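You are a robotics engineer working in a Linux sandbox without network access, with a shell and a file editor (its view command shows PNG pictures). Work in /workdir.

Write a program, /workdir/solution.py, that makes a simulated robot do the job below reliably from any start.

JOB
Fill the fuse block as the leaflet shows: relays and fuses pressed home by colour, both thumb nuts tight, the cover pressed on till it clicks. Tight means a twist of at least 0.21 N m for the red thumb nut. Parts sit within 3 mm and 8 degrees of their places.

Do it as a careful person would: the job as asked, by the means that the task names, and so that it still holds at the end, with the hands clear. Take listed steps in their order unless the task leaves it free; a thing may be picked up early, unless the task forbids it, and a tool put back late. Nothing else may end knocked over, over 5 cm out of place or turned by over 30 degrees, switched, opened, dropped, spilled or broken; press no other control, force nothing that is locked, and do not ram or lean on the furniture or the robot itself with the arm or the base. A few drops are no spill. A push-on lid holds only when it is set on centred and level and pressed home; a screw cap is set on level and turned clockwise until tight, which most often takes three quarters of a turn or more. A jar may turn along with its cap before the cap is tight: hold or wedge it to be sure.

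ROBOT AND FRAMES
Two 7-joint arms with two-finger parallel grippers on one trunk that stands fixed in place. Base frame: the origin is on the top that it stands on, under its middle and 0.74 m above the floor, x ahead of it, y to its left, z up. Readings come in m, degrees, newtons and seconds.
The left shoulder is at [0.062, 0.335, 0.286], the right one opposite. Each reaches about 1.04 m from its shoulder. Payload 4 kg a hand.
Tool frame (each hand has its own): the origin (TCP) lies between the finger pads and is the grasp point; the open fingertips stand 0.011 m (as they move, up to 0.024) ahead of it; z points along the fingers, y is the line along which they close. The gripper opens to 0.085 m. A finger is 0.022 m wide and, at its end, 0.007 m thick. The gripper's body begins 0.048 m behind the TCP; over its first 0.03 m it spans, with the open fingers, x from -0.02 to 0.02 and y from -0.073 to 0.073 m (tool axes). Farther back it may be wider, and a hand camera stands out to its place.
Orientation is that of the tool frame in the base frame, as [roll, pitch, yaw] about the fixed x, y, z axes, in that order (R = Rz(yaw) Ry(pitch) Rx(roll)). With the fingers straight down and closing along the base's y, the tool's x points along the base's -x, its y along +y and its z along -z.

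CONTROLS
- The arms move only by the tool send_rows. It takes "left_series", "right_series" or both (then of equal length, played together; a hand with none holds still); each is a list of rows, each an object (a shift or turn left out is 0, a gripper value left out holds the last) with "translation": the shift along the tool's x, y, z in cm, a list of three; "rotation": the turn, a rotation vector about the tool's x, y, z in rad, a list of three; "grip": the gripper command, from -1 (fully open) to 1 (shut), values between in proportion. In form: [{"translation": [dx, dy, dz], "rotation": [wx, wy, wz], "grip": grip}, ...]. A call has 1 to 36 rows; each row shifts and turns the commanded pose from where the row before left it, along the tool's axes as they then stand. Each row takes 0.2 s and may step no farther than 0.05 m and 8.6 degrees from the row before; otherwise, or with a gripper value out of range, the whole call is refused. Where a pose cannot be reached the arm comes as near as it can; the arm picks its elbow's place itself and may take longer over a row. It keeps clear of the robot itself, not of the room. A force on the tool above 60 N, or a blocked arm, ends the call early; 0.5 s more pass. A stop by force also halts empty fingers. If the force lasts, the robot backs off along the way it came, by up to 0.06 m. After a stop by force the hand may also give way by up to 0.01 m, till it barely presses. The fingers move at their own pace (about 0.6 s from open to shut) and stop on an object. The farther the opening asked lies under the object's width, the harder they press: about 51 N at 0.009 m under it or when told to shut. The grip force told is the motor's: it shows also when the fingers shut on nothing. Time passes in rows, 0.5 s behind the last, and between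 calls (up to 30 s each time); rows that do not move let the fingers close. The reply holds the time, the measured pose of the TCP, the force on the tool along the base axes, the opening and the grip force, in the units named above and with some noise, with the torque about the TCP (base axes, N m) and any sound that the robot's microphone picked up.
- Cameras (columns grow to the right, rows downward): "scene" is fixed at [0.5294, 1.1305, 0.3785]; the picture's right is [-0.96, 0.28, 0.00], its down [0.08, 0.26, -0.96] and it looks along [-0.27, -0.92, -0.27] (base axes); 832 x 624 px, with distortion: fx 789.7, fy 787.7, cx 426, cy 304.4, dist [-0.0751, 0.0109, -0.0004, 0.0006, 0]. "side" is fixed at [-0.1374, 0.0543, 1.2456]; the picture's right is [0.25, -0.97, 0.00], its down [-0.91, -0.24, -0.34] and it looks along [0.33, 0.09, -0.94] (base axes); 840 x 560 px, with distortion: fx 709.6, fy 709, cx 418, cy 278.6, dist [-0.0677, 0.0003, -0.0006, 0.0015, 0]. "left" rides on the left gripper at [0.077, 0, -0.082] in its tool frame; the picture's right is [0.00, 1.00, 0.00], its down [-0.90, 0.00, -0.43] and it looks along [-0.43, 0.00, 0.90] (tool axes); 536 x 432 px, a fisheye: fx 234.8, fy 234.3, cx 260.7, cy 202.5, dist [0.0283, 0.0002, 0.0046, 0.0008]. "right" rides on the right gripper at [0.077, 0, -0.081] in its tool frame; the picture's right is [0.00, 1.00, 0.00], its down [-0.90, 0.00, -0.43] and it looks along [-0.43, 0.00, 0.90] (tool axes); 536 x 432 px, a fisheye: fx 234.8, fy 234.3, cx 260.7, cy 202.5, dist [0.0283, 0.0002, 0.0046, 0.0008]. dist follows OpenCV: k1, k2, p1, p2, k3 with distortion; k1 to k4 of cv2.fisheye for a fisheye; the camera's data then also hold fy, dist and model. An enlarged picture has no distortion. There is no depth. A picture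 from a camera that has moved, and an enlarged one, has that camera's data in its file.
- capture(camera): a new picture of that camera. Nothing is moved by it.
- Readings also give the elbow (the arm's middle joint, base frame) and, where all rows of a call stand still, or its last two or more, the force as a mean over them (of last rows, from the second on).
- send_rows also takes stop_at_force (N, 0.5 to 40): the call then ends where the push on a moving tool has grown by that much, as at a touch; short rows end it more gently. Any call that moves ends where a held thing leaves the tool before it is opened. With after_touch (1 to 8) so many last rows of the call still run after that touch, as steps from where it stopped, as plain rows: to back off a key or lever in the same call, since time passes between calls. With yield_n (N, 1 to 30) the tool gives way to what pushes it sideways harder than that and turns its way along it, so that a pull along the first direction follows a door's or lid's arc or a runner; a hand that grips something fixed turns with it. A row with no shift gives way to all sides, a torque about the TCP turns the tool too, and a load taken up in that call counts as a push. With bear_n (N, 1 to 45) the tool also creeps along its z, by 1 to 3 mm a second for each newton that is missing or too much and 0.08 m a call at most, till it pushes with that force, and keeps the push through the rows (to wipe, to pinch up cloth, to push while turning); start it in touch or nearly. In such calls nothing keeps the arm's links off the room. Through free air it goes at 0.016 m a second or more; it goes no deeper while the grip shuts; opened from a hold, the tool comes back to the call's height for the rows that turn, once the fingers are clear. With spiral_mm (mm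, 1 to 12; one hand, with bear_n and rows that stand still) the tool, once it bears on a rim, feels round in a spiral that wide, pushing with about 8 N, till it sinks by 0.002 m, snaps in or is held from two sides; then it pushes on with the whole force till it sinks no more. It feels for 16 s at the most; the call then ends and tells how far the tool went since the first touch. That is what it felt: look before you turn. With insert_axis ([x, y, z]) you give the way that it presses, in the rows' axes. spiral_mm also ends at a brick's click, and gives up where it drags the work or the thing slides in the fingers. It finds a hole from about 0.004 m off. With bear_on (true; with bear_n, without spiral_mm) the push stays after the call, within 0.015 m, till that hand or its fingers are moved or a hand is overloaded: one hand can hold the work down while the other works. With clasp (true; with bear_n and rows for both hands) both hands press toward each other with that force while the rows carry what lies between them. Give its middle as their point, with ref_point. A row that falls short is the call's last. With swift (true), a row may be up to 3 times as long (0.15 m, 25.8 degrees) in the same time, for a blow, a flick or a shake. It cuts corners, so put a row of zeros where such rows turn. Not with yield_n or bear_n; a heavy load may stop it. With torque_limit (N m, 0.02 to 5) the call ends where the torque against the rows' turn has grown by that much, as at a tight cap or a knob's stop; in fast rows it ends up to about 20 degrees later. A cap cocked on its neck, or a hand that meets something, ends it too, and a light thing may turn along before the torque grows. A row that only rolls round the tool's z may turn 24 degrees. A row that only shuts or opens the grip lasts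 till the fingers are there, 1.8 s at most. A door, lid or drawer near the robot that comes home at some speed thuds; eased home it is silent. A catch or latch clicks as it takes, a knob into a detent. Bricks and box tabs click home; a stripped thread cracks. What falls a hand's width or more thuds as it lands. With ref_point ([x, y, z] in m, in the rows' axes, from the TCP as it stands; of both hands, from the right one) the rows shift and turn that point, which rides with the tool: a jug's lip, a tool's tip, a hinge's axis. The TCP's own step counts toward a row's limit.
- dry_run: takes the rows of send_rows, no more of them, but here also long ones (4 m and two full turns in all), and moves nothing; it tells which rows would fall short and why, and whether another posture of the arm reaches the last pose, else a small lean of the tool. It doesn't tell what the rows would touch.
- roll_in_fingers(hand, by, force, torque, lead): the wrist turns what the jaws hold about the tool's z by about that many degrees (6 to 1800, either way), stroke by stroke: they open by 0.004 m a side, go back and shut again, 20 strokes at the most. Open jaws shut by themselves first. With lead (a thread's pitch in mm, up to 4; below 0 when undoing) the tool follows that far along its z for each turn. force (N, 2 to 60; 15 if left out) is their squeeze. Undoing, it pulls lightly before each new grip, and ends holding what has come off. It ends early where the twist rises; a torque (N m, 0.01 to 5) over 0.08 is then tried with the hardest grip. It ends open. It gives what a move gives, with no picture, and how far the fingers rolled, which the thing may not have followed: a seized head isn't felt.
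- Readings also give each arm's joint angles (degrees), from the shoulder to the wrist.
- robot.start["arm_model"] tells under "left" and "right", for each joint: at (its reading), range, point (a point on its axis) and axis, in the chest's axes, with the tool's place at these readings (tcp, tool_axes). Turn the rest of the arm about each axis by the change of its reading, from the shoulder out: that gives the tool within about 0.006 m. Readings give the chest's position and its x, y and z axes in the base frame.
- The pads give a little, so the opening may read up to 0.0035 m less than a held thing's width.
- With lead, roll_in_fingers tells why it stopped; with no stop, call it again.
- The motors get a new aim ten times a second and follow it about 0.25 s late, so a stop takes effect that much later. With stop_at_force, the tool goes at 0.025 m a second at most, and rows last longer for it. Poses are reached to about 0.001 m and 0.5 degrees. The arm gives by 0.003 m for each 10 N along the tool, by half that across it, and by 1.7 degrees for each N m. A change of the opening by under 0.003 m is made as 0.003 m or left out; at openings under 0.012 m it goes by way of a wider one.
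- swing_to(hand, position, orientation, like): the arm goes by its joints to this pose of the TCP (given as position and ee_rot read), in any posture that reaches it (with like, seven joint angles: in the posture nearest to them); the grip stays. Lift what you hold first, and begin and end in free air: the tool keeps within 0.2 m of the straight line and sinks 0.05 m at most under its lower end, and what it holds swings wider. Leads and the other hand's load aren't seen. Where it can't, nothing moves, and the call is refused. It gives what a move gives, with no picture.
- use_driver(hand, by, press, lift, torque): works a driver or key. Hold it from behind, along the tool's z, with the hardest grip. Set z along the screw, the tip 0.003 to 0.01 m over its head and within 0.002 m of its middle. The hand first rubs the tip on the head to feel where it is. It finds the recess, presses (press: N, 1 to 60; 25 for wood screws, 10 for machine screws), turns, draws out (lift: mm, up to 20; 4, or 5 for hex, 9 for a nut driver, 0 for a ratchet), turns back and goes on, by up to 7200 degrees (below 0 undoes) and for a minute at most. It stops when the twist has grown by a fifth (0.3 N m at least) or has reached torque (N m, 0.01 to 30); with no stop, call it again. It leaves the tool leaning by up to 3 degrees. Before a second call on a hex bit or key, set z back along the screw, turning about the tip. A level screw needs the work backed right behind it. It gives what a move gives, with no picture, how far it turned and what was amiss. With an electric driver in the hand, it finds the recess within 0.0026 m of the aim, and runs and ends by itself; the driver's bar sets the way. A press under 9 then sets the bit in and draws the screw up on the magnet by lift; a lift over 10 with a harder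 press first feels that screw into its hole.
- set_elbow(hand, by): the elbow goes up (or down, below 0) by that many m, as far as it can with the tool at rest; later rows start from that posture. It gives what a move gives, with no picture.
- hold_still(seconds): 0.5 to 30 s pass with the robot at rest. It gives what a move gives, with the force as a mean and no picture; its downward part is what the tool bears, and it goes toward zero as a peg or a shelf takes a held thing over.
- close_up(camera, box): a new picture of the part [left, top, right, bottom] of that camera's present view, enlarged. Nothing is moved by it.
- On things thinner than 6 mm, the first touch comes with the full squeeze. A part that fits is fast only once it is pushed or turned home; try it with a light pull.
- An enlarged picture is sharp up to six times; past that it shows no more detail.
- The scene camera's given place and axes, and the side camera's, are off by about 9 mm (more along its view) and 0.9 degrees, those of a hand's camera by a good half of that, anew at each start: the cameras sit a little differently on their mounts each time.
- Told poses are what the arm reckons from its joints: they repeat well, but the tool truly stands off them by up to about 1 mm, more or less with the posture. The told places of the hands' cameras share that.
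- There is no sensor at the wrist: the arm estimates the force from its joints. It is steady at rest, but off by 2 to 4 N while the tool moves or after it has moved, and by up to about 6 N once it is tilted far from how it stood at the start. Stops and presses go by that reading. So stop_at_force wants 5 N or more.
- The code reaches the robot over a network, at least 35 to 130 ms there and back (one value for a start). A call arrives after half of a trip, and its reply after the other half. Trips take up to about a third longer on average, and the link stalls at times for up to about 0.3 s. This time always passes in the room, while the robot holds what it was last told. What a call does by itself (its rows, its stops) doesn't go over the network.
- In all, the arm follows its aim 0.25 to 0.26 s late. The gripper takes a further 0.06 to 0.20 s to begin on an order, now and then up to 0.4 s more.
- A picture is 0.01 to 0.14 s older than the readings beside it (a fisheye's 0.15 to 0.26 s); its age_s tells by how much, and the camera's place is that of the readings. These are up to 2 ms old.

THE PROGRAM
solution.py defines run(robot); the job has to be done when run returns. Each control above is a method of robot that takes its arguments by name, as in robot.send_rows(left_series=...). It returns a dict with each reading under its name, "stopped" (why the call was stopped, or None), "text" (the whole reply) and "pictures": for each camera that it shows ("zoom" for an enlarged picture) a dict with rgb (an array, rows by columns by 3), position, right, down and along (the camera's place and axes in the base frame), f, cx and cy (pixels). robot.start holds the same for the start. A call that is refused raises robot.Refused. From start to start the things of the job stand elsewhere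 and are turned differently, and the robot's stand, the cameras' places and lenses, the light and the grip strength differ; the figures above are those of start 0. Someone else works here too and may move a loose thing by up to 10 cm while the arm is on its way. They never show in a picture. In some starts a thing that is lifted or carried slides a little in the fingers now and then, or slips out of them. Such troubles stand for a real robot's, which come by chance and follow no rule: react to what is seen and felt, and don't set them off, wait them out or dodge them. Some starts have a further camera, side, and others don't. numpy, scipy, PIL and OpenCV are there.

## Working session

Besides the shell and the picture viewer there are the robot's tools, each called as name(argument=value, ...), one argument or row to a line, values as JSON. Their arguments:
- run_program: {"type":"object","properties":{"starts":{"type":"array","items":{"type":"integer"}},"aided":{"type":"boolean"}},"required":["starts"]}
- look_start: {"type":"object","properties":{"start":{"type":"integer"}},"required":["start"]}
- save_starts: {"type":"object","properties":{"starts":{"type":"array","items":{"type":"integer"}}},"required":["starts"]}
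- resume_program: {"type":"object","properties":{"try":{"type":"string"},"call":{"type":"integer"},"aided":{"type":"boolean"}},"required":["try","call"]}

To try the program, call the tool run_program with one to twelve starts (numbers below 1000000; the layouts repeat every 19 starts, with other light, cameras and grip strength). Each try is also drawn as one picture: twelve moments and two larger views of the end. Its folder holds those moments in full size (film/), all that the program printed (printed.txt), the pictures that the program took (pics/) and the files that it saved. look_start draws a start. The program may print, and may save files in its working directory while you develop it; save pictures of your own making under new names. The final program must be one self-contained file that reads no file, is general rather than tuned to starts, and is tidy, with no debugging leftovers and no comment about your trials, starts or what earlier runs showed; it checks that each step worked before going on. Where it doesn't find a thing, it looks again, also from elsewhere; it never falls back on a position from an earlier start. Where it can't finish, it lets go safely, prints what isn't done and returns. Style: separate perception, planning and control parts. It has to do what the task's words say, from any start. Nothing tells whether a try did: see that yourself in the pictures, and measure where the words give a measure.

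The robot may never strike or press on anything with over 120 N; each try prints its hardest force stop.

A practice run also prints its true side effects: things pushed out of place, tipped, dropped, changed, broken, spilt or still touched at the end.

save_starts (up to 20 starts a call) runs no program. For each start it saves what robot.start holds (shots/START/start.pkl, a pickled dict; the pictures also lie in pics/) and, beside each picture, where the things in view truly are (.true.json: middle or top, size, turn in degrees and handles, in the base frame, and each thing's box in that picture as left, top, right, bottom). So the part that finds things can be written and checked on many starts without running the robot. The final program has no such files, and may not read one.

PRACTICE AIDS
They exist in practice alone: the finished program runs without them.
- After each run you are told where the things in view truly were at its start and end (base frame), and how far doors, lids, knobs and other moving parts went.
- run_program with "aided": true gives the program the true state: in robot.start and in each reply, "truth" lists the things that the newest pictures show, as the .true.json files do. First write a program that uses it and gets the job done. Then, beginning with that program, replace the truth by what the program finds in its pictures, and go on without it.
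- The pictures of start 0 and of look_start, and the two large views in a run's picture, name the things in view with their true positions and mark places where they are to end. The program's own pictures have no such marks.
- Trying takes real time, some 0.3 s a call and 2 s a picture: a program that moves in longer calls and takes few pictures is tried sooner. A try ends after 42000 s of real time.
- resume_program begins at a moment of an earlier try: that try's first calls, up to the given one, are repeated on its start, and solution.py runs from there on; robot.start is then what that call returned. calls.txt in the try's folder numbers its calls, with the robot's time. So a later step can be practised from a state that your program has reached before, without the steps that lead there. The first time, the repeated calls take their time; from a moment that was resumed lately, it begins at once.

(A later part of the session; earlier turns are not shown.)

```bash
cd /workdir && cat src/38_parts.py src/32_fit.py
```

```text
# ======================================================================================
# Perception: the small parts
# ======================================================================================

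# For each colour: its range of hues and its least saturation.
HUES = {'red': (-15, 13, 0.3), 'orange': (13, 33, 0.4), 'beige': (33, 45, 0.18), 'yellow': (45, 66, 0.33),
        'green': (108, 149, 0.36), 'teal': (149, 180, 0.33), 'blue': (200, 245, 0.25)}
NEUTRAL = ('black', 'grey')


class Palette:
    """Where a close view shows each colour."""

    def __init__(self, view, per_mm):
        self.view, self.per_mm = view, per_mm
        self.image = cv2.GaussianBlur(view.colours, (0, 0), max(0.8, 0.35 * per_mm))
        hue, saturation, self.value = np.moveaxis(cv2.cvtColor(self.image, cv2.COLOR_RGB2HSV), -1, 0)
        bench = self.value[greenness(self.image) > 0.06]
        self.bench_value = (np.median(bench) if len(bench) > 0.1 * self.value.size
                            else np.percentile(self.value, 75) / 1.7)
        self.masks = {name: ((hue - low) % 360 < high - low) & (saturation > least) & (self.value > 55)
                      for name, (low, high, least) in HUES.items()}
        self.masks['beige'] &= self.value > 0.95 * self.bench_value
        for name, mask in self.masks.items():
            solid = cv2.morphologyEx(np.uint8(mask), cv2.MORPH_OPEN, round_kernel(0.3 * per_mm))
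            self.masks[name] = cv2.morphologyEx(solid, cv2.MORPH_CLOSE, round_kernel(1.5 * per_mm)) > 0
        self.masks.update(dict.fromkeys(NEUTRAL, saturation * self.value < 0.1 * self.value + 5))
        self.plain = cv2.morphologyEx(self.image, cv2.MORPH_OPEN, round_kernel(2.6 * per_mm))    # without lettering

    def blob_centre(self, colour, taken):
        """The middle of the thickest spot of a colour, or None."""
        mask = np.uint8(self.masks[colour] & ~taken)
        depth = cv2.distanceTransform(mask, cv2.DIST_L2, 3)
        if depth.max() < 1.7 * self.per_mm:
            return None
        peak = np.unravel_index(depth.argmax(), depth.shape)
        labels = cv2.connectedComponents(np.uint8(depth > 0.8 * self.per_mm))[1]
        pixels, centre = np.argwhere(labels == labels[peak]), np.array(peak)
        for _ in range(3):
            centre = pixels[np.linalg.norm(pixels - centre, axis=1) < 19 * self.per_mm].mean(0)
        return centre[::-1], labels == labels[peak]

    def plain_faces(self, taken):
        """The middles of colourless, even patches of about a relay's size."""
        plain = cv2.GaussianBlur(np.log(self.plain + 30), (0, 0), 0.5 * self.per_mm)
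        steps = cv2.morphologyEx(plain, cv2.MORPH_GRADIENT, round_kernel(0.7 * self.per_mm)).max(2)
        depth = cv2.distanceTransform(np.uint8((steps < 0.07) & self.masks['grey'] & ~taken), cv2.DIST_L2, 5)
        peaks = (depth == cv2.dilate(depth, round_kernel(9 * self.per_mm))) & (np.abs(depth / self.per_mm - 12) < 5.5)
        return cv2.connectedComponentsWithStats(cv2.dilate(np.uint8(peaks), round_kernel(3 * self.per_mm)))[3][1:]

    def silhouette(self, part):
        """A window round a part's body, and the masks of its inside and its surroundings there."""
        mask = np.uint8(self.view.cover(solids_of([part.body], 'body')))
        left, top, width, height = cv2.boundingRect(mask)
        margin = int(4 * self.per_mm)
        window = np.s_[max(top - margin, 0):top + height + margin, max(left - margin, 0):left + width + margin]
        inward, outward = (cv2.distanceTransform(m, cv2.DIST_L2, 3) / self.per_mm for m in (mask[window], 1 - mask[window]))
        return window, inward > 0.9, (outward > 1.2) & (outward < 3)

    def colour_of(self, part):
        """Which of its kind's colours a part has, lettering and sheen aside; or None."""
        window, inside, _ = self.silhouette(part)
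        pixels = self.image[window][inside]
        chroma = np.ptp(pixels, axis=1)
        hue, saturation, _ = cv2.cvtColor(pixels[chroma >= np.median(chroma)].mean(0)[None, None], cv2.COLOR_RGB2HSV)[0, 0]
        if saturation < 0.17:
            return NEUTRAL[int(self.lightness(part) > 0.8)] if part.kind is RELAY else None
        misses = {name: abs((hue - (low + high) / 2 + 180) % 360 - 180) - (high - low) / 2
                  for name, (low, high, _) in HUES.items() if name in part.kind.colours}
        return min(misses, key=misses.get) if min(misses.values()) < 8 else None

    def fill(self, part, ignored):
        """The share of a part's outline that has its colour, less that of the ground around it."""
        window, inside, around = self.silhouette(part)
        inside, plain = inside & ~ignored[window], self.plain[window]
        if not inside.any():
            return 0.0
        fitting = alike = self.masks[part.colour][window] & ~ignored[window]
        if part.colour in NEUTRAL:
            tone = np.percentile(plain[inside], 65, 0)
            fitting = fitting & (plain.max(2) < 1.25 * tone.max() + 10)
            alike = fitting & (np.abs(plain - tone).max(2) < 0.04 * tone.max() + 2)
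        return fitting[inside].mean() - alike[around].mean()

    def lightness(self, part):
        window, inside, _ = self.silhouette(part)
        return np.percentile(self.value[window][inside], 35) / self.bench_value


def stripe_turned(part, view):
    """A relay's pose, turned about its axis so that its stripe is where the view shows it; or None."""
    length, width, offset = RELAY_STRIPE
    spots = np.array([(x, offset + y, 25) for x in np.linspace(-0.45, 0.45, 15) * length
                      for y in (-0.2 * width, 0.2 * width)]) * MM
    if unit(view.eye - part.middle) @ part.pose[:3, 2] < 0.35:
        return None
    poses = [part.pose @ turn('z', angle) for angle in (0, 90, 180, 270)]
    whiteness = [np.percentile(pick_pixels(view.rgb, view.project(carry(pose, spots))).min(1), 25) for pose in poses]
    second, first = np.argsort(whiteness)[-2:]
    return poses[first] if whiteness[first] > whiteness[second] + 12 else None


class PartFinder:
    """Finds the parts that one close view shows, apart from those that are known already."""
    RESTING = (4, 4, 0.7, 2.5, 2.5, 10)     # how far a guess may be off, in mm and degrees
    PROPPED = (5, 5, 6, 20, 20, 15)
    STANDING = (1.5, 1.5, 0.7, 2, 2, 3)

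    def __init__(self, view, scene, known, kinds=LOOSE_KINDS):
        self.view, self.scene, self.kinds = view, scene, kinds
        self.palette = Palette(view, view.scale(view.on_level(view.size / 2, 0.02)) * MM)
        self.blockers = [(BLOCK, scene.block), (TRAY, scene.tray), *(part.body for part in known)]
        self.covers = [part for part in known if part.kind is COVER]
        small = [part.body for part in known if part.kind is not COVER]
        self.taken = (view.cover(solids_of(small + view.hands + [(STUDS, scene.block)]), 1.2 * self.palette.per_mm)
                      | view.cover(solids_of(scene.fixtures), -6 * self.palette.per_mm))

    def search(self, thorough=False):
        found = [part for kind, place in TRAY_PLACES if (part := self.standing_at(kind, self.scene.tray @ place))]
        for colour in HUES:
            tried = np.zeros_like(self.taken)
            for _ in range(8):
                spot = self.palette.blob_centre(colour, self.taken | tried)
                if spot is None:
                    break
                part = self.explain(spot[0], colour, 0.5)
                if part:
                    found.append(part)
                else:
                    tried |= cv2.dilate(np.uint8(spot[1]), round_kernel(self.palette.per_mm)) > 0
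        dull = [(TRUNK, UPRIGHT), *(part.body for part in self.covers)] + [(BLOCK, self.scene.block)] * (not thorough)
        tray = self.view.cover(solids_of([(TRAY, self.scene.tray)]))
        pale = tray & (self.palette.plain.max(2) > 0.87 * np.median(self.palette.value[tray])) if tray.any() else tray
        for pixel in self.palette.plain_faces(self.taken | pale | self.view.cover(solids_of(dull))):
            part = None if self.taken[int(pixel[1]), int(pixel[0])] else self.explain(pixel, 'grey', 1.0)
            if part:
                found.append(part)
        return found

    def standing_at(self, kind, pose):
        """The part that stands in one of the tray's places, or None."""
        pixels = self.view.project(carry(pose, kind.shape.body_corners))
        if kind not in self.kinds or not self.view.holds(pixels, 4).all():
            return None
        pose = fit_pose(kind.shape, pose, [self.view], self.STANDING, self.blockers, reaches=(2, 1.5, 1, 0.6))
        match = agreement(kind.shape, pose, [self.view], self.blockers)
        part = Part(kind, None, pose, match.quality, [self.view])
        window, inside, _ = self.palette.silhouette(part)
        if match.quality < 0.5 or match.in_sight < 0.5 or self.taken[window][inside].mean() > 0.5:
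            return None
        part.colour = self.palette.colour_of(part)
        return self.accept(part) if part.colour and (kind is not RELAY or stripe_turned(part, self.view) is not None) else None

    def ground(self, pixel, above):
        """The height of what a thing lies on, if a point that far above it is seen at the pixel."""
        tops = [(COVER.shape.solids[1], cover.pose) for cover in self.covers]
        for solid, pose in (*tops, (BLOCK.solids[0], self.scene.block), (TRAY.solids[0], self.scene.tray)):
            top = solid.rings[1]
            x, y, _ = carry(invert(pose), self.view.on_level(pixel, top[0, 2] + above))
            if top[0, 0] < x < top[2, 0] and top[0, 1] < y < top[2, 1]:
                return top[0, 2]
        return 0.0

    def guesses(self, pixel, colour, share):
        """Each way to lie of each kind of that colour, slid onto the picture's edges."""
        for kind in self.kinds:
            for attitude in kind.attitudes if colour in kind.colours else ():
                above = 2 * share * carry(attitude, kind.shape.middle)[2]
                ground = self.ground(pixel, above)
                x, y, _ = self.view.on_level(pixel, ground + above)
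                pins_down = attitude[2, 2] > 0.9 and kind in SOCKETS
                if not pins_down or abs(ground - TRAY_TOP) < MM:
                    sunk = [(TRAY, self.scene.tray)] if pins_down else []
                    pose, gain = slide_onto_edges(kind.shape, shift(x, y, ground) @ attitude, self.view, 5 * MM, sunk)
                    yield gain, Part(kind, colour, pose)
                elif kind is RELAY:
                    ground -= kind.shape.bounds[0][2]
                    x, y, _ = self.view.on_level(pixel, ground + above)
                    pose, gain = slide_onto_edges(kind.shape, shift(x, y, ground) @ attitude, self.view, 5 * MM)
                    yield gain, Part(kind, colour, pose)

    def explain(self, pixel, colour, share):
        """The part that best explains a spot which lies at that share of its height, or None."""
        guesses = [part for gain, part in sorted(self.guesses(pixel, colour, share), key=lambda g: -g[0]) if gain > 0]
        guesses = [part for part in guesses[:40] if self.palette.fill(part, self.taken) > 0.35]
        groups = {}
        for part in guesses:
            groups.setdefault((part.kind, round(part.pose[2, 2])), []).append(part)
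        shortlist = [part for (_, up), group in groups.items() for part in group[:1 if up else 3]]
        results = [self.judge(part, self.RESTING) for part in shortlist]
        if results and max(results, key=lambda r: r[0])[1].quality < 0.72:
            results += [self.judge(part, self.PROPPED, 0.85) for part in shortlist]
        results = [(score, part) for score, part in results if score > 0]
        return self.accept(max(results, key=lambda r: r[0])[1]) if results else None

    def accept(self, part):
        if part.colour in NEUTRAL:
            part.colour = NEUTRAL[int(self.palette.lightness(part) > 0.8)]
        if part.kind is RELAY and part.pose[2, 2] > 0.7:
            part.pose = first_of(stripe_turned(part, self.view), part.pose)
        self.taken |= self.view.cover(solids_of([part.body]), 1.2 * self.palette.per_mm)
        self.blockers.append(part.body)
        return part

    def judge(self, guess, spread, trust=1.0):
        shape, views = guess.kind.shape, [self.view]
        pose = fit_pose(shape, guess.pose, views, spread, self.blockers, reaches=(2, 1.5, 1, 0.6))
        match = agreement(shape, pose, views, self.blockers)
        part = Part(guess.kind, guess.colour, pose, match.quality, views)
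        fill = self.palette.fill(part, self.taken)
        whole = self.view.holds(self.view.project(carry(pose, shape.body_corners))).all()
        like_block = part.colour in NEUTRAL and room([part.body], self.blockers[:1]) < 10 * MM
        sound = (whole and match.quality > 0.58 + 0.12 * like_block and match.in_sight > 0.5 and fill > 0.6
                 and room([part.body], self.blockers[2:]) > -2 * MM and not sunk_into(shape, pose, self.scene.block))
        if pose[2, 2] < -0.7 and part.kind is not NUT or abs(pose[2, 0]) > 0.7 and part.kind in (MAXI, BLADE):
            trust *= 0.6    # it would hardly come to rest like that
        return trust * match.gain * fill * sound, part


def first_of(*poses):
    return next(pose for pose in poses if pose is not None)


def settled(part, eye, within=4):
    """A part's pose, levelled by up to some degrees and moved along the line of sight onto the top
    that it rests on; None if there is no such top."""
    pose, shape = part.pose, part.kind.shape
    axis = np.abs(pose[2, :3]).argmax()
    level = Rotation.align_vectors([UP], [pose[:3, axis] * np.sign(pose[2, axis])])[0]
    if level.magnitude() < np.radians(within):
        pose = frame(part.middle) @ frame(axes=level.as_matrix()) @ frame(-part.middle) @ pose
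    low, body_low = (carry(pose, corners)[:, 2].min() for corners in (shape.corners, shape.body_corners))
    gaps = [low, low - TRAY_TOP, *(body_low - place[2, 3] for kind, place in TRAY_PLACES if kind is part.kind)]
    gap, sight = min(gaps, key=abs), eye - part.middle
    if abs(gap) > 3 * MM:
        return None
    return frame(-gap * sight / sight[2]) @ pose


def refit(part, view, scene, closely=False):
    """Match a loose part with a new view. Tells whether it is still there; None if the view can't tell."""
    shape, blockers = part.kind.shape, scene.bodies(without=part)
    if Outline(shape, part.pose, view, [*blockers, *view.hands]).in_sight < 0.6:
        return None

    def fitted(start):
        pose = fit_pose(shape, start, [view], (2, 2, 0.3, 2.5, 2.5, 6), blockers)
        resting = settled(replace(part, pose=pose), view.eye)
        if resting is None:
            return fit_pose(shape, pose, [*part.views[-2:], view], PartFinder.PROPPED, blockers)
        return fit_pose(shape, resting, [view], (1, 1, 0.1, 0.6, 0.6, 3), blockers, reaches=(1, 0.7, 0.5))

    starts = [part.pose]
    if closely:
        away, level = unit((part.middle - view.eye) * [1, 1, 0]), first_of(settled(part, view.eye, 25), part.pose)
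        starts += [frame(away * nudge * MM) @ level for nudge in (0, 2.5, -2.5)]
    pose, quality = best_of(shape, [fitted(start) for start in starts], [view], blockers)
    if quality < 0.55 or sunk_into(shape, pose, scene.block):
        return False
    part.pose, part.quality, part.views = pose, quality, [*part.views[-2:], view]
    return True


def sunk_into(shape, pose, block):
    """Whether a part's body would lie inside the bench or the block."""
    corners = carry(pose, shape.body_corners)
    return min(corners[:, 2].min(), BLOCK.distances(carry(invert(block), corners)).min()) < -3 * MM


def fit_held(part, tool, views):
    """The pose of a part between the pads of a hand at a pose, as some views show it, and its quality.

    One view cannot tell how far the part has slid along the line of sight.
    """
    shape, axes, doubt = part.kind.shape, tool[:3, :3], 1 if len(views) == 1 else 3
    sight = unit((part.middle - views[0].eye) @ axes * [1, 0, 1])
    across = np.cross(sight, [0, 1, 0])
    pivot = frame(part.middle, axes)
    for nudges, angles in (((0, 2, -2), (0,)), ((0, 3, -3, 6, -6), (0, 15, -15))):
        starts = [pivot @ frame((a * across + b * sight) * MM) @ turn('y', angle) @ invert(pivot) @ part.pose
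                  for a, b, angle in itertools.product(nudges, nudges[:1 if len(views) == 1 else 3], angles)]
        poses = [fit_pose(shape, start, views, (doubt, 0.7, doubt, 1, 4 * doubt, 1), axes=axes) for start in starts]
        pose, quality = best_of(shape, poses, views)
        if quality > 0.7:
            break
    return pose, quality


def between_pads(part):
    """A held part's pose in the tool's frame, squared up and centred as the shut jaws force it."""
    axes = part.pose[:3, :3]
    if part.kind is NUT:
        facing = np.array([0.0, 1.0, 0.0]) - axes[1, 2] * axes[:, 2]
    else:
        index = np.abs(axes[1]).argmax()
        facing = axes[:, index] * np.sign(axes[1, index])
    square = Rotation.align_vectors([[0, 1, 0]], [facing])[0].as_matrix()
    middle = carry(part.pose, np.mean(part.kind.shape.bounds, 0))
    return frame(middle * [1, 0, 1], square) @ frame(-middle) @ part.pose
# ======================================================================================
# Perception: fitting a shape to the edges in pictures
# ======================================================================================

def hidden(points, eye, bodies, grown=0.0):
    """Which of the points the bodies, pairs of shape and pose, keep from the eye."""
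    result = np.zeros(len(points), bool)
    if not len(points):
        return result
    centre = points.mean(0)
    spread, way = np.linalg.norm(points - centre, axis=1).max(), unit(eye - centre)
    for shape, pose in bodies:
        if np.linalg.norm(np.cross(carry(pose, shape.middle) - centre, way)) < spread + shape.radius:
            back = invert(pose)
            enter, leave = shape.crossings(carry(back, points), carry(back, eye), grown)
            result |= ((enter < leave) & (leave > 0) & (leave < 1)).any(0)
    return result


class Outline:
    """The points of a placed shape's edges that a view should show."""

    def __init__(self, shape, pose, view, blockers=()):
        eye = carry(invert(pose), view.eye)
        sight = unit(eye - shape.cores)
        first, second = (shape.firsts * sight).sum(1) > 0, (shape.seconds * sight).sum(1) > 0
        keep = np.flatnonzero((first != second) | (first & shape.creased))
        rim, owners = (first != second)[keep], shape.owners[keep]
        bisectors = unit(shape.firsts[keep] + shape.seconds[keep])
        across = np.cross(shape.tangents[keep], sight[keep])
        lengths = shape.lengths[keep] * np.linalg.norm(across, axis=1)
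        across = unit(across) * np.where((across * bisectors).sum(1) < 0, -1, 1)[:, None]
        points = shape.cores[keep] + shape.roundings[keep, None] * np.where(rim[:, None], across, bisectors)
        enter, leave = shape.crossings(points, eye)
        others = (enter < leave) & (owners != np.arange(len(enter))[:, None])
        on_body = shape.is_body[owners] & (owners >= 0)
        rim &= ~(others & (shape.is_body[:, None] == on_body)).any(0)
        points, across = carry(pose, points), across @ pose[:3, :3].T
        pixels = view.project(points)
        unhidden = ~(others & (leave > 0)).any(0)
        seen = unhidden & view.holds(pixels, 3)
        seen[seen] = ~hidden(points[seen] + 0.5 * MM * unit(view.eye - points[seen]), view.eye, blockers)
        self.in_sight = lengths[seen & on_body].sum() / max(lengths[unhidden & on_body].sum(), 1e-9)
        self.view, self.points, self.across, self.pixels = view, points[seen], across[seen], pixels[seen]
        self.body_rim = (rim & on_body)[seen]
        self.weights = (lengths * np.where(rim, 1.0, 0.5))[seen] / MM
        step = view.project(self.points + self.across * 0.1 * MM) - self.pixels
        self.normals, self.scales = unit(step), np.linalg.norm(step, axis=1) / (0.1 * MM)

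    def strength(self, offsets, blur=0.0):
        """How clearly (0 to 1) an edge runs the right way, at pixel offsets from the points."""
        xx, xy, yy = np.moveaxis(pick_pixels(self.view.edge_map(blur), self.pixels[:, None] + offsets), -1, 0)
        x, y = self.normals.T[..., None]
        contrast = np.sqrt(np.maximum((xx - yy) * (x * x - y * y) + 4 * xy * x * y, 0))
        return contrast / (contrast + 0.04)

    def match(self, reach):
        """How far outside each point the picture's edge lies, and how clear that edge is."""
        span = max(reach * np.median(self.scales), 1.5)
        steps = np.arange(-np.ceil(1.5 * span) - 1, np.ceil(1.5 * span) + 2)
        profile = self.strength(self.normals[:, None] * steps[:, None])
        before, here, after = profile[:, :-2], profile[:, 1:-1], profile[:, 2:]
        peaks = here * (here >= before) * (here >= after)
        best = np.argmax(peaks * np.exp(-0.5 * (steps[1:-1] / span) ** 2), axis=1)
        before, here, after, peaks = (a[np.arange(len(best)), best] for a in (before, here, after, peaks))
        fraction = np.clip(0.5 * (after - before) / np.maximum(2 * here - before - after, 1e-6), -0.5, 0.5)
        return (steps[1:-1][best] + fraction) / self.scales, peaks

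    def support(self):
        """For each point, 0 to 1: the picture has a clear edge right there."""
        offsets, clarity = self.match(0.6 * MM)
        tolerance = np.where(self.body_rim, 0.3, 0.45) * MM + 0.6 / self.scales
        return np.clip(clarity / 0.6, 0, 1) * np.exp(-0.5 * (offsets / tolerance) ** 2)


def fit_pose(shape, pose, views, spread, blockers=(), axes=np.eye(3), reaches=(3, 2, 1.2, 0.7, 0.5)):
    """Move a shape onto the edges that the views show.

    spread: how far it may be off, in mm along and in degrees about the given axes.
    """
    pivot = frame(carry(pose, shape.middle), axes)
    prior = 1 / np.r_[np.array(spread[:3]) * MM, np.radians(spread[3:])] ** 2
    motion, now = np.zeros(6), pose
    for reach in np.array(reaches) * MM:
        slopes, offsets, weights = [np.zeros((0, 6))], [[]], [[]]
        for view in views:
            outline = Outline(shape, now, view, [*blockers, *view.hands])
            if len(outline.points):
                offset, clarity = outline.match(reach)
                lever = np.cross(outline.points - carry(now, shape.middle), outline.across)
                slopes.append(np.c_[outline.across @ axes, lever @ axes])
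                offsets.append(offset)
                weights.append(outline.weights * clarity ** 2 / (0.4 * MM + 1.5 / outline.scales) ** 2)
        slopes, offsets, weights = map(np.concatenate, (slopes, offsets, weights))
        step = np.zeros(6)
        for _ in range(5):
            trust = weights / (1 + ((slopes @ step - offsets) / (0.4 * reach)) ** 2)
            step = np.linalg.solve(slopes.T * trust @ slopes + np.diag(prior),
                                   slopes.T @ (trust * offsets) - prior * motion)
        motion = motion + step
        now = pivot @ twist(motion) @ invert(pivot) @ pose
    return now


@dataclass
class Agreement:
    """How well a placed shape agrees with some views."""
    quality: float    # the share of its visible edges that the pictures show, its outline counting double
    gain: float       # mm of edges that are there, less those that are not
    in_sight: float   # the share of its body's edges that the best view can see


def agreement(shape, pose, views, blockers=()):
    shown = expected = gain = in_sight = 0.0
    for view in views:
        outline = Outline(shape, pose, view, [*blockers, *view.hands])
        if len(outline.points):
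            support = outline.support()
            shown += outline.weights @ support
            expected += outline.weights.sum()
            gain += outline.weights @ (support - np.where(outline.body_rim, 0.35, 0.45))
            in_sight = max(in_sight, outline.in_sight)
    return Agreement(shown / max(expected, 1.0), gain, in_sight)


def best_of(shape, poses, views, blockers=()):
    """The pose that agrees best with some views, and its quality. The first one has a small lead."""
    matches = [agreement(shape, pose, views, blockers) for pose in poses]
    best = np.argmax([match.gain + 0.04 * abs(match.gain) * (match is matches[0]) for match in matches])
    return poses[best], matches[best].quality


def slide_onto_edges(shape, pose, view, reach, blockers=()):
    """The best level shift of a shape within some reach, and what it gains."""
    outline = Outline(shape, pose, view, blockers)
    if len(outline.points) < 5:
        return pose, -np.inf
    middle = carry(pose, shape.middle)
    grid = np.linspace(-reach, reach, 13)
    shifts = np.array([(x, y, 0) for x in grid for y in grid])
    blur = max(1, round(0.4 * (grid[1] - grid[0]) * view.scale(middle)))
    gains = outline.weights @ (outline.strength(view.project(middle + shifts) - view.project(middle), blur) - 0.3)
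    return frame(shifts[gains.argmax()]) @ pose, gains.max()
```

```bash
cd /workdir && cat build.py dev/rec.py lg dv.py; ls dev runs
```

```text
import sys,glob,re
parts=[open(f).read().strip('\n') for f in sorted(glob.glob('/workdir/src/*.py'))]
lib='\n\n\n'.join(parts)+'\n'
clean=re.sub(r'(?m)^ *note\(.*\n','',lib)
open('/workdir/lib.py','w').write(lib+'\n\ndef note(*a): pass\n')
open('/workdir/final.py','w').write(clean)
files=[a for a in sys.argv[1:] if a.endswith('.py')]; opts=[a for a in sys.argv[1:] if '=' in a]
text=clean
if files: text=lib+'\n\n_OPT=dict('+', '.join(opts)+')\n'+''.join('\n\n'+open(f).read() for f in files)
open('/workdir/solution.py','w').write(text)
compile(text,'solution.py','exec')
print(len(clean.split('\n')),'lines')
import pickle as _pk, time as _tm, traceback as _tb, sys as _sys, builtins as _bi, glob as _gl
_REC=[]; _LOG=open('log.txt','w'); _J=[None]; _N=[0]; _SN={}; _P=[0]; _TR=[None]; _T0=_tm.time()
np.set_printoptions(precision=3,suppress=True,linewidth=200)
class _Abort(Exception): pass
def note(*a):
    t=_J[0].link.reading['t'] if _J[0] else 0
    _LOG.write(f'#{_N[0]} t{t:.0f} v{len(_REC)} '+' '.join(str(x.round(1) if isinstance(x,np.ndarray) and np.abs(x).max()>0.0 and a[0] in('measure_load',) else x) for x in a).replace('\n',' | ')+'\n'); _LOG.flush()
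def print(*a):
    note('PRINT',*a); _P[0]+=1
    _bi.print(*a)
    if _P[0]>_OPT.get('setbacks',12): raise _Abort('too many setbacks')
def _stack(): return [f.name for f in _tb.extract_stack()][-12:-2]
def _pt(p): return (p.kind.name,p.colour,p.pose.copy(),p.quality)
def _state():
    sc=_J[0].scene
    return dict(block=sc.block,tray=sc.tray,fixtures=[(None,p) if s in(TRUNK,ARM_BASE,LEAFLET) else ((s.low,s.high),p) for s,p in sc.fixtures],loose=[_pt(p) for p in sc.loose],fitted={SEATS.index(s):_pt(p) for s,p in sc.fitted.items()},
      loads={a.side:(_pt(a.load),a.load_width) for a in _J[0].arms if a.load})
_KEEP=('overview','calibrate','locate','search','approach','take_up','hand_over','take_over','inspect','set_down','line_up','look_at','check_tray','find_cover')
class _Spy:
    def __init__(s,r,start): s._r=r; s.start=start; s.Refused=r.Refused
    def __getattr__(s,n):
        def f(**k):
            _N[0]+=1; r=getattr(s._r,n)(**k)
            if r.get('pictures') and 'truth' in r: _TR[0]=r['truth']
            return r
        return f
_view_of=Arm.view_of
def _rec_view_of(self,pic):
    v=_view_of(self,pic)
    if pic is not self.link.robot.start['pictures'][self.side]:
        meta={k:x for k,x in pic.items() if k!='rgb'}; st=_stack()
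        _REC.append(dict(tag='wide' if 'overview' in st else '/'.join(n for n in st if n in _KEEP),meta=meta,png=cv2.imencode('.jpg',pic['rgb'],[cv2.IMWRITE_JPEG_QUALITY,98,cv2.IMWRITE_JPEG_SAMPLING_FACTOR,cv2.IMWRITE_JPEG_SAMPLING_FACTOR_444])[1],tool=self.pose,opening=self.opening,side=self.side,joints=self.joints,t=self.link.reading['t'],
            partner=(self.partner.opening,self.partner.pose),state=_state(),truth=_TR[0]))
    return v
Arm.view_of=_rec_view_of
def _err(part,axes=np.eye(3)):
    T=_TR[0]
    if not T or part.kind in(NUT,COVER): return ''
    T=T['things'] if isinstance(T,dict) else T
    c=carry(part.pose,np.mean(part.kind.shape.bounds,0)); T=[t for t in T if 'centre' in t]
    if not T: return ''
    t=min(T,key=lambda t:np.linalg.norm(c-t['centre']))
    return 'err %s tilt %s/%.0f'%(((c-t['centre'])@axes/MM).round(1),t.get('tilt'),np.degrees(np.arccos(np.clip(part.pose[2,2],-1,1))))
_act=Link.act
def _rec_act(self,control,**k):
    r=_act(self,control,**k)
    extra=[l for l in r['text'].split('\n') if l.strip() and not re.match(r'(t:|left_|right_|chest|(left|right) joints allow|stops so far)',l)]
    if extra or 'bear_n' in k:
        side=k.get('hand') or ('left' if 'left_series' in k else 'right')
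        note('   ',control,side,*[f'{a}={b}' for a,b in k.items() if a in('bear_n','spiral_mm','stop_at_force')],'F',r[side+'_force'],'w',r[side+'_opening'],*extra)
    if r['t']>_OPT.get('tmax',3500): _OPT['tmax']=1e9; raise _Abort('too long')
    return r
Link.act=_rec_act
def _wrap(cls,name,show):
    f=getattr(cls,name)
    def _w(self,*a,**k):
        t0=_tm.process_time(); r=f(self,*a,**k); s=show(r,self,*a)
        if s: note(name,s,'cpu %.1f'%(_tm.process_time()-t0) if _tm.process_time()-t0>2 else '')
        return r
    setattr(cls,name,_w)
_wrap(Planner,'pick_for',lambda p,_,seat:f'== {seat}: {p.arm.side} {p.purpose} at {p.part.middle} q{p.part.quality:.2f} up {p.part.pose[2,2]:.2f} lean {np.degrees(np.arccos(min(1,-p.pose[2,2]))):.0f} gripcost {p.grip.cost:.1f}')
_wrap(Planner,'resting_place',lambda p,*a:f'{p.part.middle}')
_wrap(Surveyor,'calibrate',lambda ok,s:f'{ok} '+' '.join(str(a.block[:2,3]/MM)+' %.2f'%heading_of(a.block) for a in s.arms if ok))
_wrap(Surveyor,'begin',lambda _,s:f'{len(s.scene.loose)} {[(k.name,c) for k,c in s.scene.lacking()]}')
_ml=measure_load
def measure_load(arm,*a):
    r=_ml(arm,*a); e=_err(arm.load_in_place,arm.pose[:3,:3])
    if e: note('      held',e)
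    return r
_fill=Job.fill
def _rec_fill(self,seat):
    i=SEATS.index(seat)
    if i>_OPT.get('until',99): raise _Abort('until')
    _SN[_N[0]]=dict(seat=i,state=_state(),aims={a.side:a.aim for a in self.arms},busy=self.link.busy.side)
    note('snapshot seat',i,'real %.0f'%(_tm.time()-_T0))
    return _fill(self,seat)
Job.fill=_rec_fill
def _restore(J,d,call):
    K={k.name:k for k in LOOSE_KINDS+(COVER,)}; mk=lambda t:Part(K[t[0]],t[1],t[2],t[3]); sn=d['snaps'].get(call) or dict(state=d['_st'],aims={a.side:a.pose for a in J.arms},busy='left',seat=0); st=sn['state']; sc=J.scene
    sc.fixtures=[([TRUNK,ARM_BASE,ARM_BASE,LEAFLET][k] if b is None else Shape([box(*(b[1]-b[0])[:2]/MM,b[0][2]/MM,b[1][2]/MM)],10),p) for k,(b,p) in enumerate(st['fixtures'])]
    sc.block,sc.tray,sc.loose,sc.fitted=st['block'],st['tray'],[mk(p) for p in st['loose']],{SEATS[k]:mk(p) for k,p in st['fitted'].items()}
    sc.bench=Overhead.__new__(Overhead); sc.bench.bench=sc.bench.seen=d['bench']
    for a in J.arms:
        a.mount,a.block,a.gains,a.aim=d['mounts'][a.side],d['blocks'][a.side],d['gains'][a.side],sn['aims'][a.side]
        if a.side in st['loads']: a.load,a.load_width=mk(st['loads'][a.side][0]),st['loads'][a.side][1]
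        if a.side==sn['busy']: J.link.busy=a
    if 'recal' in _OPT:
        for a in J.arms: a.mount,a.block=_pk.load(open('/tmp/newcal.pkl','rb'))['015_start21',a.side]
    J.surveyor.begin=lambda:None
    f=J.fill; J.fill=lambda seat:f(seat) if SEATS.index(seat)>=sn['seat'] else None
    _N[0]=call
def run(robot):
    start=robot.start; d=None
    if 'resume' in _OPT:
        d=_pk.load(open(_gl.glob('/workdir/runs/%03d*/rec.pkl'%_OPT['resume'][0])[0],'rb'))
        if len(_OPT['resume'])>2: d['_st']=d['views'][_OPT['resume'][2]]['state']
        del d['views']
        start={**d['start'],**{k:v for k,v in start.items() if k!='pictures'},'arm_model':d['start']['arm_model']}
    J=_J[0]=Job(_Spy(robot,start))
    if d: _restore(J,d,_OPT['resume'][1])
    try: (globals().get('_test') or Job.do)(J)
    except _Abort as e: note('ABORT',e); _bi.print('ABORT',e)
    except Exception: note('CRASH',_tb.format_exc()); _bi.print(_tb.format_exc()[-900:])
    finally:
        note('END real %.0f cpu %.0f'%(_tm.time()-_T0,_tm.process_time()))
        _pk.dump(dict(views=_REC,mounts={a.side:a.mount for a in J.arms},blocks={a.side:a.block for a in J.arms},gains={a.side:a.gains for a in J.arms},end=_state(),snaps=_SN,
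            bench=J.scene.bench.bench if J.scene.bench else None,start={k:v for k,v in start.items() if k!='truth'}),open('rec.pkl','wb'))
#!/bin/bash
# condensed log: ./lg 015 [width] [grep -v pattern]
cat runs/$1*/log.txt | grep -v -E "${3:-snapshot}" | cut -c1-${2:-200}
import pickle,glob,json,numpy as np,cv2
from lib import *
np.set_printoptions(precision=2,suppress=True,linewidth=170)
def load(run,mounts=None):
    d=pickle.load(open(sorted(glob.glob(f'runs/{run}/rec.pkl'))[-1],'rb')); out=[]
    mounts=mounts or d.get('mounts') or {}
    for r in d['views']:
        v=View(dict(r['meta'],rgb=cv2.imdecode(r['png'],1)),r['tool'],mounts.get(r['side'],NOMINAL_MOUNT),r['opening']); v.tag=r['tag']; v.side=r['side']; v.load=r.get('load'); v.t=r.get('t'); out.append(v)
        if 'partner' in r: v.hands.append((hand_shape(r['partner'][0]),r['partner'][1]))
    for side in('left','right'):
        W=[v for v in out if v.side==side and v.tag=='wide']
        g=d.get('gains',{}).get(side, white_balance(W) if W else np.ones(3))
        for v in out:
            if v.side==side: v.gains=g
    return out,d
def sheet(ims,cols,out,size=None,labels=None):
    ims=[np.clip(np.nan_to_num(i),0,255).astype(np.uint8) for i in ims]; ims=[np.dstack([i]*3) if i.ndim==2 else i for i in ims]
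    if size: ims=[cv2.resize(i,None,fx=size/max(i.shape),fy=size/max(i.shape),interpolation=cv2.INTER_AREA) for i in ims]
    h=max(i.shape[0] for i in ims); w=max(i.shape[1] for i in ims); M=np.zeros((-(-len(ims)//cols)*h,cols*w,3),np.uint8)
    for k,i in enumerate(ims):
        y,x=k//cols*h,k%cols*w; M[y:y+i.shape[0],x:x+i.shape[1]]=i
        cv2.putText(M,str(labels[k] if labels else k),(x+3,y+13),0,0.42,(255,255,0),1,cv2.LINE_AA)
    cv2.imwrite(out,M[...,::-1])
def truth(start):
    th={}
    for f in sorted(glob.glob(f'shots/{start%19}/pics/*.true.json')):
        for t in json.load(open(f))['things']: th[(t['name'],tuple(t['centre']))]=t
    return list(th.values())
def draw(v,bodies,im=None,blockers=(),col=(255,0,255),up=1):
    im=(cv2.resize(v.rgb,None,fx=up,fy=up,interpolation=cv2.INTER_CUBIC) if im is None else im).copy()
    for shape,pose in bodies:
        o=Outline(shape,pose,v,blockers)
        for u,n,r in zip((o.pixels+0.5)*up-0.5,o.normals,o.body_rim):
            t=np.array([-n[1],n[0]])*1.5
            cv2.line(im,tuple(((u-t)*16).astype(int)),tuple(((u+t)*16).astype(int)),col if r else (0,255,255),1,cv2.LINE_AA,4)
    return im
X14=np.load('/workdir/cal14.npy'); M14=NOMINAL_MOUNT@twist(X14[:6]/1000); B14=shift(X14[6]/1000,X14[7]/1000)@turn('z',X14[8])
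def old7(): 
    out=[]
    for n,z,(p,R),w in pickle.load(open('runs/007_start14/views.pkl','rb')):
        v=View(z,frame(p,R),M14,w if np.isscalar(w) else 0.085); v.tag=n; out.append(v)
    return out
KINDS={k.name:k for k in LOOSE_KINDS+(COVER,)}
def mkpart(t): return Part(KINDS[t[0]],t[1],t[2],t[3])
def showrun(run,ids,out='/tmp/v.png',cols=4,size=380,overlay=True):
    d=pickle.load(open(sorted(glob.glob(f'runs/{run}*/rec.pkl'))[-1],'rb')); ims=[]; lab=[]
    for i in ids:
        r=d['views'][i]; v=mkview(d,i)
        st=(d['views'][i+1]['state'] if overlay=='after' and i+1<len(d['views']) else r['state'])
        bodies=[mkpart(p).body for p in st['loose']+list(st['fitted'].values())]
        for side,(p,w) in st['loads'].items():
            q=mkpart(p); bodies.append((q.kind.shape,(r['tool'] if side==r['side'] else r['partner'][1])@q.pose))
        im=cv2.resize(v.rgb,None,fx=size/536,fy=size/536,interpolation=cv2.INTER_AREA)
        ims.append(draw(v,bodies,im=im,up=size/536) if overlay else im); lab.append(f"{i} {r['side'][0]} {r['tag'][-30:]}")
    sheet(ims,cols,out,labels=lab); return d
def mkview(d,i):
    r=d['views'][i]; v=View(dict(r['meta'],rgb=cv2.imdecode(r['png'],1)),r['tool'],d['mounts'][r['side']],r['opening'],d['gains'][r['side']])
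    v.hands.append((hand_shape(r['partner'][0]),r['partner'][1])); return v
def mkscene(d,i):
    st=d['views'][i]['state']; fx=[]
    for k,(b,p) in enumerate(st['fixtures']):
        fx.append(([TRUNK,ARM_BASE,ARM_BASE,LEAFLET][k] if b is None else Shape([box(*(b[1]-b[0])[:2]/MM,b[0][2]/MM,b[1][2]/MM)],10),p))
    return Scene(fx,st['block'],st['tray'],[mkpart(p) for p in st['loose']],{SEATS[k]:mkpart(p) for k,p in st['fitted'].items()})
def pads(opening,th=6.5,dg=0.0):
    gap=opening/2/MM+dg; tip=tip_reach(opening)/MM; out=[]
    arc=[(7+4*np.sin(a),tip-4+4*np.cos(a)) for a in np.radians([90,60,30,0])]
    outline=[(11,tip-37.5)]+arc+[(-x,z) for x,z in arc[::-1]]+[(-11,tip-37.5)]
    for side in (turn('z',0),turn('z',180)):
        out.append(Solid(outline,-gap-th,-gap,place=side@turn('x',90)))
    return Shape(out,1.0)
dev:
ba.py
det.py
ed.py
ov.py
plan.py
rec.py
scale.py
scale2.py
scale3.py
stiff.py
t_blade.py
t_blade2.py
t_blade3.py
t_blade4.py
t_blade5.py
t_data.py
t_hand.py
t_self.py
t_survey.py

runs:
002_start14
003_start14
004_start14
005_start14
006_start14
007_start14
008_start14
009_start14
010_start0
010_start1
010_start2
011_start19
011_start20
011_start32
012_start19
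012_start21
012_start22
012_start23
012_start24
012_start25
012_start26
012_start27
012_start28
012_start29
012_start30
012_start31
013_start25
014_start21
015_start21
016_start21
017_start21
018_start21
019_start21
020_start21
021_start21
022_start39
022_start51
```

```bash
cd /workdir && ./lg 022_start51 170 'snapshot|press |held|felt|lowered' | tail -130
```

```text
#378 t1018 v76     send_rows left bear_n=10 F [0.2, 1.1, 8.9] w 0.0088
#382 t1023 v76     send_rows left F [0.6, 1.1, 25.2] w 0.0088 heard: snap
#386 t1028 v77 look_at blue maxi fuse off [-0.1  0.2 -0.1] ang 0.3 q 0.96
#386 t1028 v77 pick_for == green maxi fuse (30 A): right fit at [ 0.325 -0.398  0.029] q0.99 up 1.00 lean 10 gripcost 3.3 
#395 t1042 v79 shut right w 8.8 for 8.9
#402 t1058 v80 measure_load right 1 moved [-0.1 -0.2  0.3] ang 0.7 q 0.83
#402 t1058 v80 line_up 30 A right lean 10 block [ 0.1 -0.4 -0. ]
#404 t1062 v80     send_rows right bear_n=10 F [-1.1, -1.8, 9.7] w 0.0088
#408 t1067 v80     send_rows right F [1.5, 1.0, 18.3] w 0.0088 heard: snap
#412 t1072 v81 look_at green maxi fuse off [ 0.1  0.3 -0.7] ang 1.0 q 0.97
#412 t1072 v81 pick_for == red maxi fuse (50 A): left fit at [ 0.324 -0.313  0.029] q0.94 up 1.00 lean 0 gripcost 0.0 
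#424 t1096 v83 shut left w 8.8 for 8.9
#428 t1104 v84 measure_load left 1 moved [-0.3 -0.   0.2] ang 1.3 q 0.73
#428 t1104 v84 line_up 50 A left lean 0 block [ 0.2  0.2 -0. ]
#430 t1108 v84     send_rows left bear_n=10 F [0.4, 2.3, 10.0] w 0.0088
#433 t1112 v84     send_rows left F [2.5, 0.2, 15.2] w 0.0088 heard: snap
#437 t1116 v85 look_at red maxi fuse off [-0.   0.2 -0.3] ang 0.9 q 0.96
#437 t1116 v85 pick_for == red blade fuse (10 A): left move at [ 0.134 -0.295  0.003] q0.86 up 0.00 lean 30 gripcost 11.0 
#447 t1133 v87 shut left w 13.1 for 18.6
#449 t1136 v87 PRINT red blade fuse (10 A): the left hand did not get hold of the red blade fuse
#457 t1151 v89 pick_for == red blade fuse (10 A): left move at [ 0.134 -0.298  0.003] q0.86 up -0.00 lean 15 gripcost 9.9 
#468 t1173 v91 shut left w 0.0 for 12.2
#470 t1176 v91 PRINT red blade fuse (10 A): the left hand did not get hold of the red blade fuse
#478 t1191 v93 pick_for == red blade fuse (10 A): left move at [ 0.134 -0.316  0.003] q0.74 up -0.00 lean 45 gripcost 8.2 
#488 t1211 v95 shut left w 0.0 for 19.2
#490 t1215 v95 PRINT red blade fuse (10 A): the left hand did not get hold of the red blade fuse
#496 t1222 v97 pick_for == red blade fuse (10 A): left move at [ 0.147 -0.334  0.003] q0.84 up -0.00 lean 15 gripcost 3.2 
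#509 t1259 v99 shut left w 18.9 for 19.2
#510 t1261 v99 resting_place [ 0.18  -0.05   0.003] 
#516 t1273 v100 pick_for == red blade fuse (10 A): left pass at [ 0.18  -0.051  0.003] q0.97 up 0.01 lean 0 gripcost 1.4 
#525 t1285 v102 shut left w 18.4 for 18.2
#533 t1302 v104 measure_load left 2 moved [-0.6  0.1  0.6] ang 1.4 q 0.91
#536 t1304 v106 measure_load left 2 moved [ 0.1 -0.  -0.2] ang 0.1 q 0.91
#539 t1308 v106 shut right w 5.1 for 5.1
#547 t1326 v107 measure_load right 1 moved [-0.6  0.4 -0.4] ang 0.5 q 0.77
#547 t1326 v107 line_up 10 A right lean 0 block None
#558 t1341 v107     send_rows right F [-0.1, 0.0, 33.5] w 0.0051 heard: snap
#562 t1345 v108 look_at red blade fuse off [0.2 0.1 0.2] ang 0.6 q 0.94
#562 t1345 v108 pick_for == blue blade fuse (15 A): left pass at [ 0.166 -0.187  0.003] q0.87 up 0.00 lean 0 gripcost 1.4 
#574 t1369 v110 shut left w 18.4 for 18.2
#584 t1394 v112 measure_load left 2 moved [-0.5 -0.   0.7] ang 1.3 q 0.88
#587 t1396 v114 measure_load left 2 moved [-0. -0.  0.] ang 0.7 q 0.88
#590 t1400 v114 shut right w 5.1 for 5.1
#597 t1412 v115 measure_load right 1 moved [-0.   0.4  0. ] ang 0.6 q 0.76
#597 t1412 v115 line_up 15 A right lean 0 block None
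#607 t1426 v115     send_rows right F [0.8, -1.4, 31.7] w 0.0051 heard: snap
#611 t1430 v116 look_at blue blade fuse off [ 0.1 -0.   0.4] ang 0.6 q 0.92
#611 t1430 v116 pick_for == beige blade fuse (5 A): left fit at [ 0.268 -0.412  0.024] q0.84 up 1.00 lean 10 gripcost 3.3 
#622 t1451 v118 shut left w 5.1 for 5.1
#626 t1461 v119 measure_load left 1 moved [ 0.1 -0.5  0.1] ang 0.9 q 0.83
#626 t1461 v119 line_up 5 A left lean 10 block [ 0.1 -0.2 -0. ]
#635 t1472 v119     send_rows left F [1.6, -0.3, 22.7] w 0.0051 heard: snap
#639 t1476 v120 look_at beige blade fuse off [-0.4  0.2  1. ] ang 2.1 q 0.97
#639 t1476 v120 pick_for == yellow blade fuse (20 A): left pass at [ 0.221 -0.271  0.003] q0.87 up 0.00 lean 0 gripcost 1.4 
#648 t1492 v122 shut left w 18.4 for 18.2
#656 t1512 v124 measure_load left 2 moved [-0.3  0.1  0.2] ang 2.3 q 0.89
#659 t1514 v126 measure_load left 2 moved [ 0.1 -0.  -0.1] ang 0.2 q 0.90
#662 t1519 v126 shut right w 5.1 for 5.1
#668 t1530 v127 measure_load right 1 moved [-0.9  0.4 -0.6] ang 0.3 q 0.76
#668 t1530 v127 line_up 20 A right lean 0 block None
#678 t1543 v127     send_rows right F [0.5, 0.4, 31.9] w 0.0051 heard: snap
#682 t1547 v128 look_at yellow blade fuse off [ 0.1  0.1 -0.4] ang 0.4 q 0.97
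#682 t1547 v128 pick_for == blue blade fuse (15 A): right move at [ 0.191 -0.407  0.003] q0.85 up -0.00 lean 30 gripcost 5.8 
#692 t1562 v130 shut right w 18.9 for 19.2
#693 t1564 v130 resting_place [ 0.18  -0.08   0.003] 
#700 t1577 v131 pick_for == blue blade fuse (15 A): left pass at [ 0.18  -0.08   0.003] q0.91 up 0.02 lean 0 gripcost 1.4 
#712 t1602 v133 shut left w 18.4 for 18.2
#720 t1618 v135 measure_load left 2 moved [-0.6  0.   0.6] ang 2.1 q 0.89
#723 t1620 v137 measure_load left 2 moved [ 0.2 -0.  -0.2] ang 0.5 q 0.89
#726 t1624 v137 shut right w 5.1 for 5.1
#732 t1636 v138 measure_load right 1 moved [-0.2 -0.4 -0. ] ang 0.8 q 0.82
#732 t1636 v138 line_up 15 A right lean 0 block None
#742 t1649 v138     send_rows right F [2.3, -1.4, 31.5] w 0.0051 heard: snap
#746 t1654 v139 look_at blue blade fuse off [-0.   0.2  1.1] ang 0.3 q 0.93
#746 t1654 v139 pick_for == green blade fuse (30 A): left move at [ 0.13  -0.249  0.003] q0.88 up 0.00 lean 15 gripcost 3.2 
#758 t1688 v141 shut left w 0.0 for 18.2
#760 t1692 v141 PRINT green blade fuse (30 A): the left hand did not get hold of the green blade fuse
#793 t1746 v152 pick_for == green blade fuse (30 A): left move at [ 0.132 -0.25   0.003] q0.86 up 0.00 lean 30 gripcost 5.0 
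#803 t1763 v154 shut left w 18.4 for 18.2
#804 t1765 v154 resting_place [ 0.18  -0.05   0.003] 
#810 t1777 v155 pick_for == green blade fuse (30 A): left pass at [ 0.181 -0.05   0.003] q0.95 up 0.02 lean 0 gripcost 1.4 
#820 t1792 v157 shut left w 18.4 for 18.2
#837 t1829 v159 measure_load left 2 moved [-1.1  0.1  0.6] ang 3.0 q 0.91
#840 t1831 v161 measure_load left 2 moved [-0.1 -0.1  0.1] ang 0.9 q 0.87
#843 t1836 v161 shut right w 5.1 for 5.1
#849 t1846 v162 measure_load right 1 moved [-0.1 -0.5  0. ] ang 0.3 q 0.85
#849 t1846 v162 line_up 30 A right lean 0 block None
#858 t1858 v162     send_rows right F [2.0, 1.8, 19.7] w 0.0051 heard: snap
#862 t1862 v163 look_at green blade fuse off [ 0.  -0.   0.3] ang 0.6 q 0.96
#862 t1862 v163 pick_for == black cover (top): right fit at [0.177 0.148 0.065] q0.91 up 1.00 lean 1 gripcost 0.0 
#871 t1876 v165 shut right w 14.1 for 13.0
#877 t1889 v166 measure_load right 1 moved [ 0.  -0.2 -0.5] ang 0.1 q 0.82
#877 t1889 v166 line_up top right lean 0 block None
#879 t1893 v166     send_rows right bear_n=10 F [0.3, -4.3, 5.9] w 0.0141
#883 t1898 v166     send_rows right F [0.8, -3.1, 26.3] w 0.0141 heard: snap
#887 t1902 v167 look_at black cover off [-0.8 -0.6  3.8] ang 0.4 q 0.90
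#904 t1922 v168 look_at black cover off [-0.8 -0.6  3.8] ang 0.5 q 0.89
#904 t1922 v168 PRINT black cover (top): the black cover is not home
#904 t1922 v168 pick_for == black cover (top): right fit at [ 0.313 -0.061  0.092] q0.84 up 1.00 lean 1 gripcost 0.0 
#913 t1933 v170 shut right w 14.1 for 13.0
#914 t1936 v170     send_rows right F [0.1, 0.0, -1.9] w 0.0141 heard: pop
#917 t1947 v171 measure_load right 1 moved [-0.2 -0.1 -0.4] ang 0.2 q 0.83
#917 t1947 v171 line_up top right lean 0 block None
#919 t1951 v171     send_rows right bear_n=10 F [-0.6, 0.0, 8.1] w 0.0141
#923 t1956 v171     send_rows right F [-1.5, 1.0, 27.4] w 0.0141 heard: snap
#927 t1960 v172 look_at black cover off [-0.6  0.4  3.6] ang 0.3 q 0.90
#944 t1981 v173 look_at black cover off [-0.1  0.2  3.6] ang 0.2 q 0.90
#944 t1981 v173 PRINT black cover (top): the black cover is not home
#944 t1981 v173 pick_for == black cover (top): right fit at [ 0.313 -0.061  0.091] q0.88 up 1.00 lean 0 gripcost 0.0 
#953 t1991 v175 shut right w 14.1 for 13.0
#954 t1994 v175     send_rows right F [1.9, -1.2, -2.5] w 0.0141 heard: pop
#957 t1996 v176 measure_load right 1 moved [-0.6 -0.1 -0.4] ang 0.2 q 0.84
#957 t1996 v176 line_up top right lean 0 block None
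#959 t2000 v176     send_rows right bear_n=10 F [2.0, -0.5, 7.5] w 0.0141
#963 t2005 v176     send_rows right F [2.7, -1.6, 27.0] w 0.0141 heard: snap
#967 t2009 v177 look_at black cover off [-0.4  0.2  3.8] ang 0.3 q 0.91
#984 t2029 v178 look_at black cover off [-0.3  0.3  3.7] ang 0.2 q 0.91
#984 t2029 v178 PRINT black cover (top): the black cover is not home
#984 t2029 v178 pick_for == black cover (top): right fit at [ 0.313 -0.061  0.091] q0.89 up 1.00 lean 12 gripcost 4.0 
#993 t2040 v180 shut right w 14.1 for 13.0
#994 t2043 v180     send_rows right F [2.7, -0.4, -0.7] w 0.0141 heard: pop
#998 t2057 v181 measure_load right 1 moved [-0.3 -0.1 -0.7] ang 0.1 q 0.90
#998 t2057 v181 line_up top right lean 12 block None
#1000 t2061 v181     send_rows right bear_n=10 F [-2.2, -1.4, 8.6] w 0.0141
#1004 t2066 v181     send_rows right F [-0.5, -0.1, 25.7] w 0.0141 heard: snap
#1008 t2070 v182 look_at black cover off [-0.7 -0.3  3.8] ang 0.5 q 0.90
#1025 t2090 v183 look_at black cover off [-0.8 -0.5  3.8] ang 0.5 q 0.90
#1025 t2090 v183 PRINT black cover (top): the black cover is not home
#1025 t2090 v183 ABORT too many setbacks
#1025 t2090 v183 END real 2166 cpu 122
```

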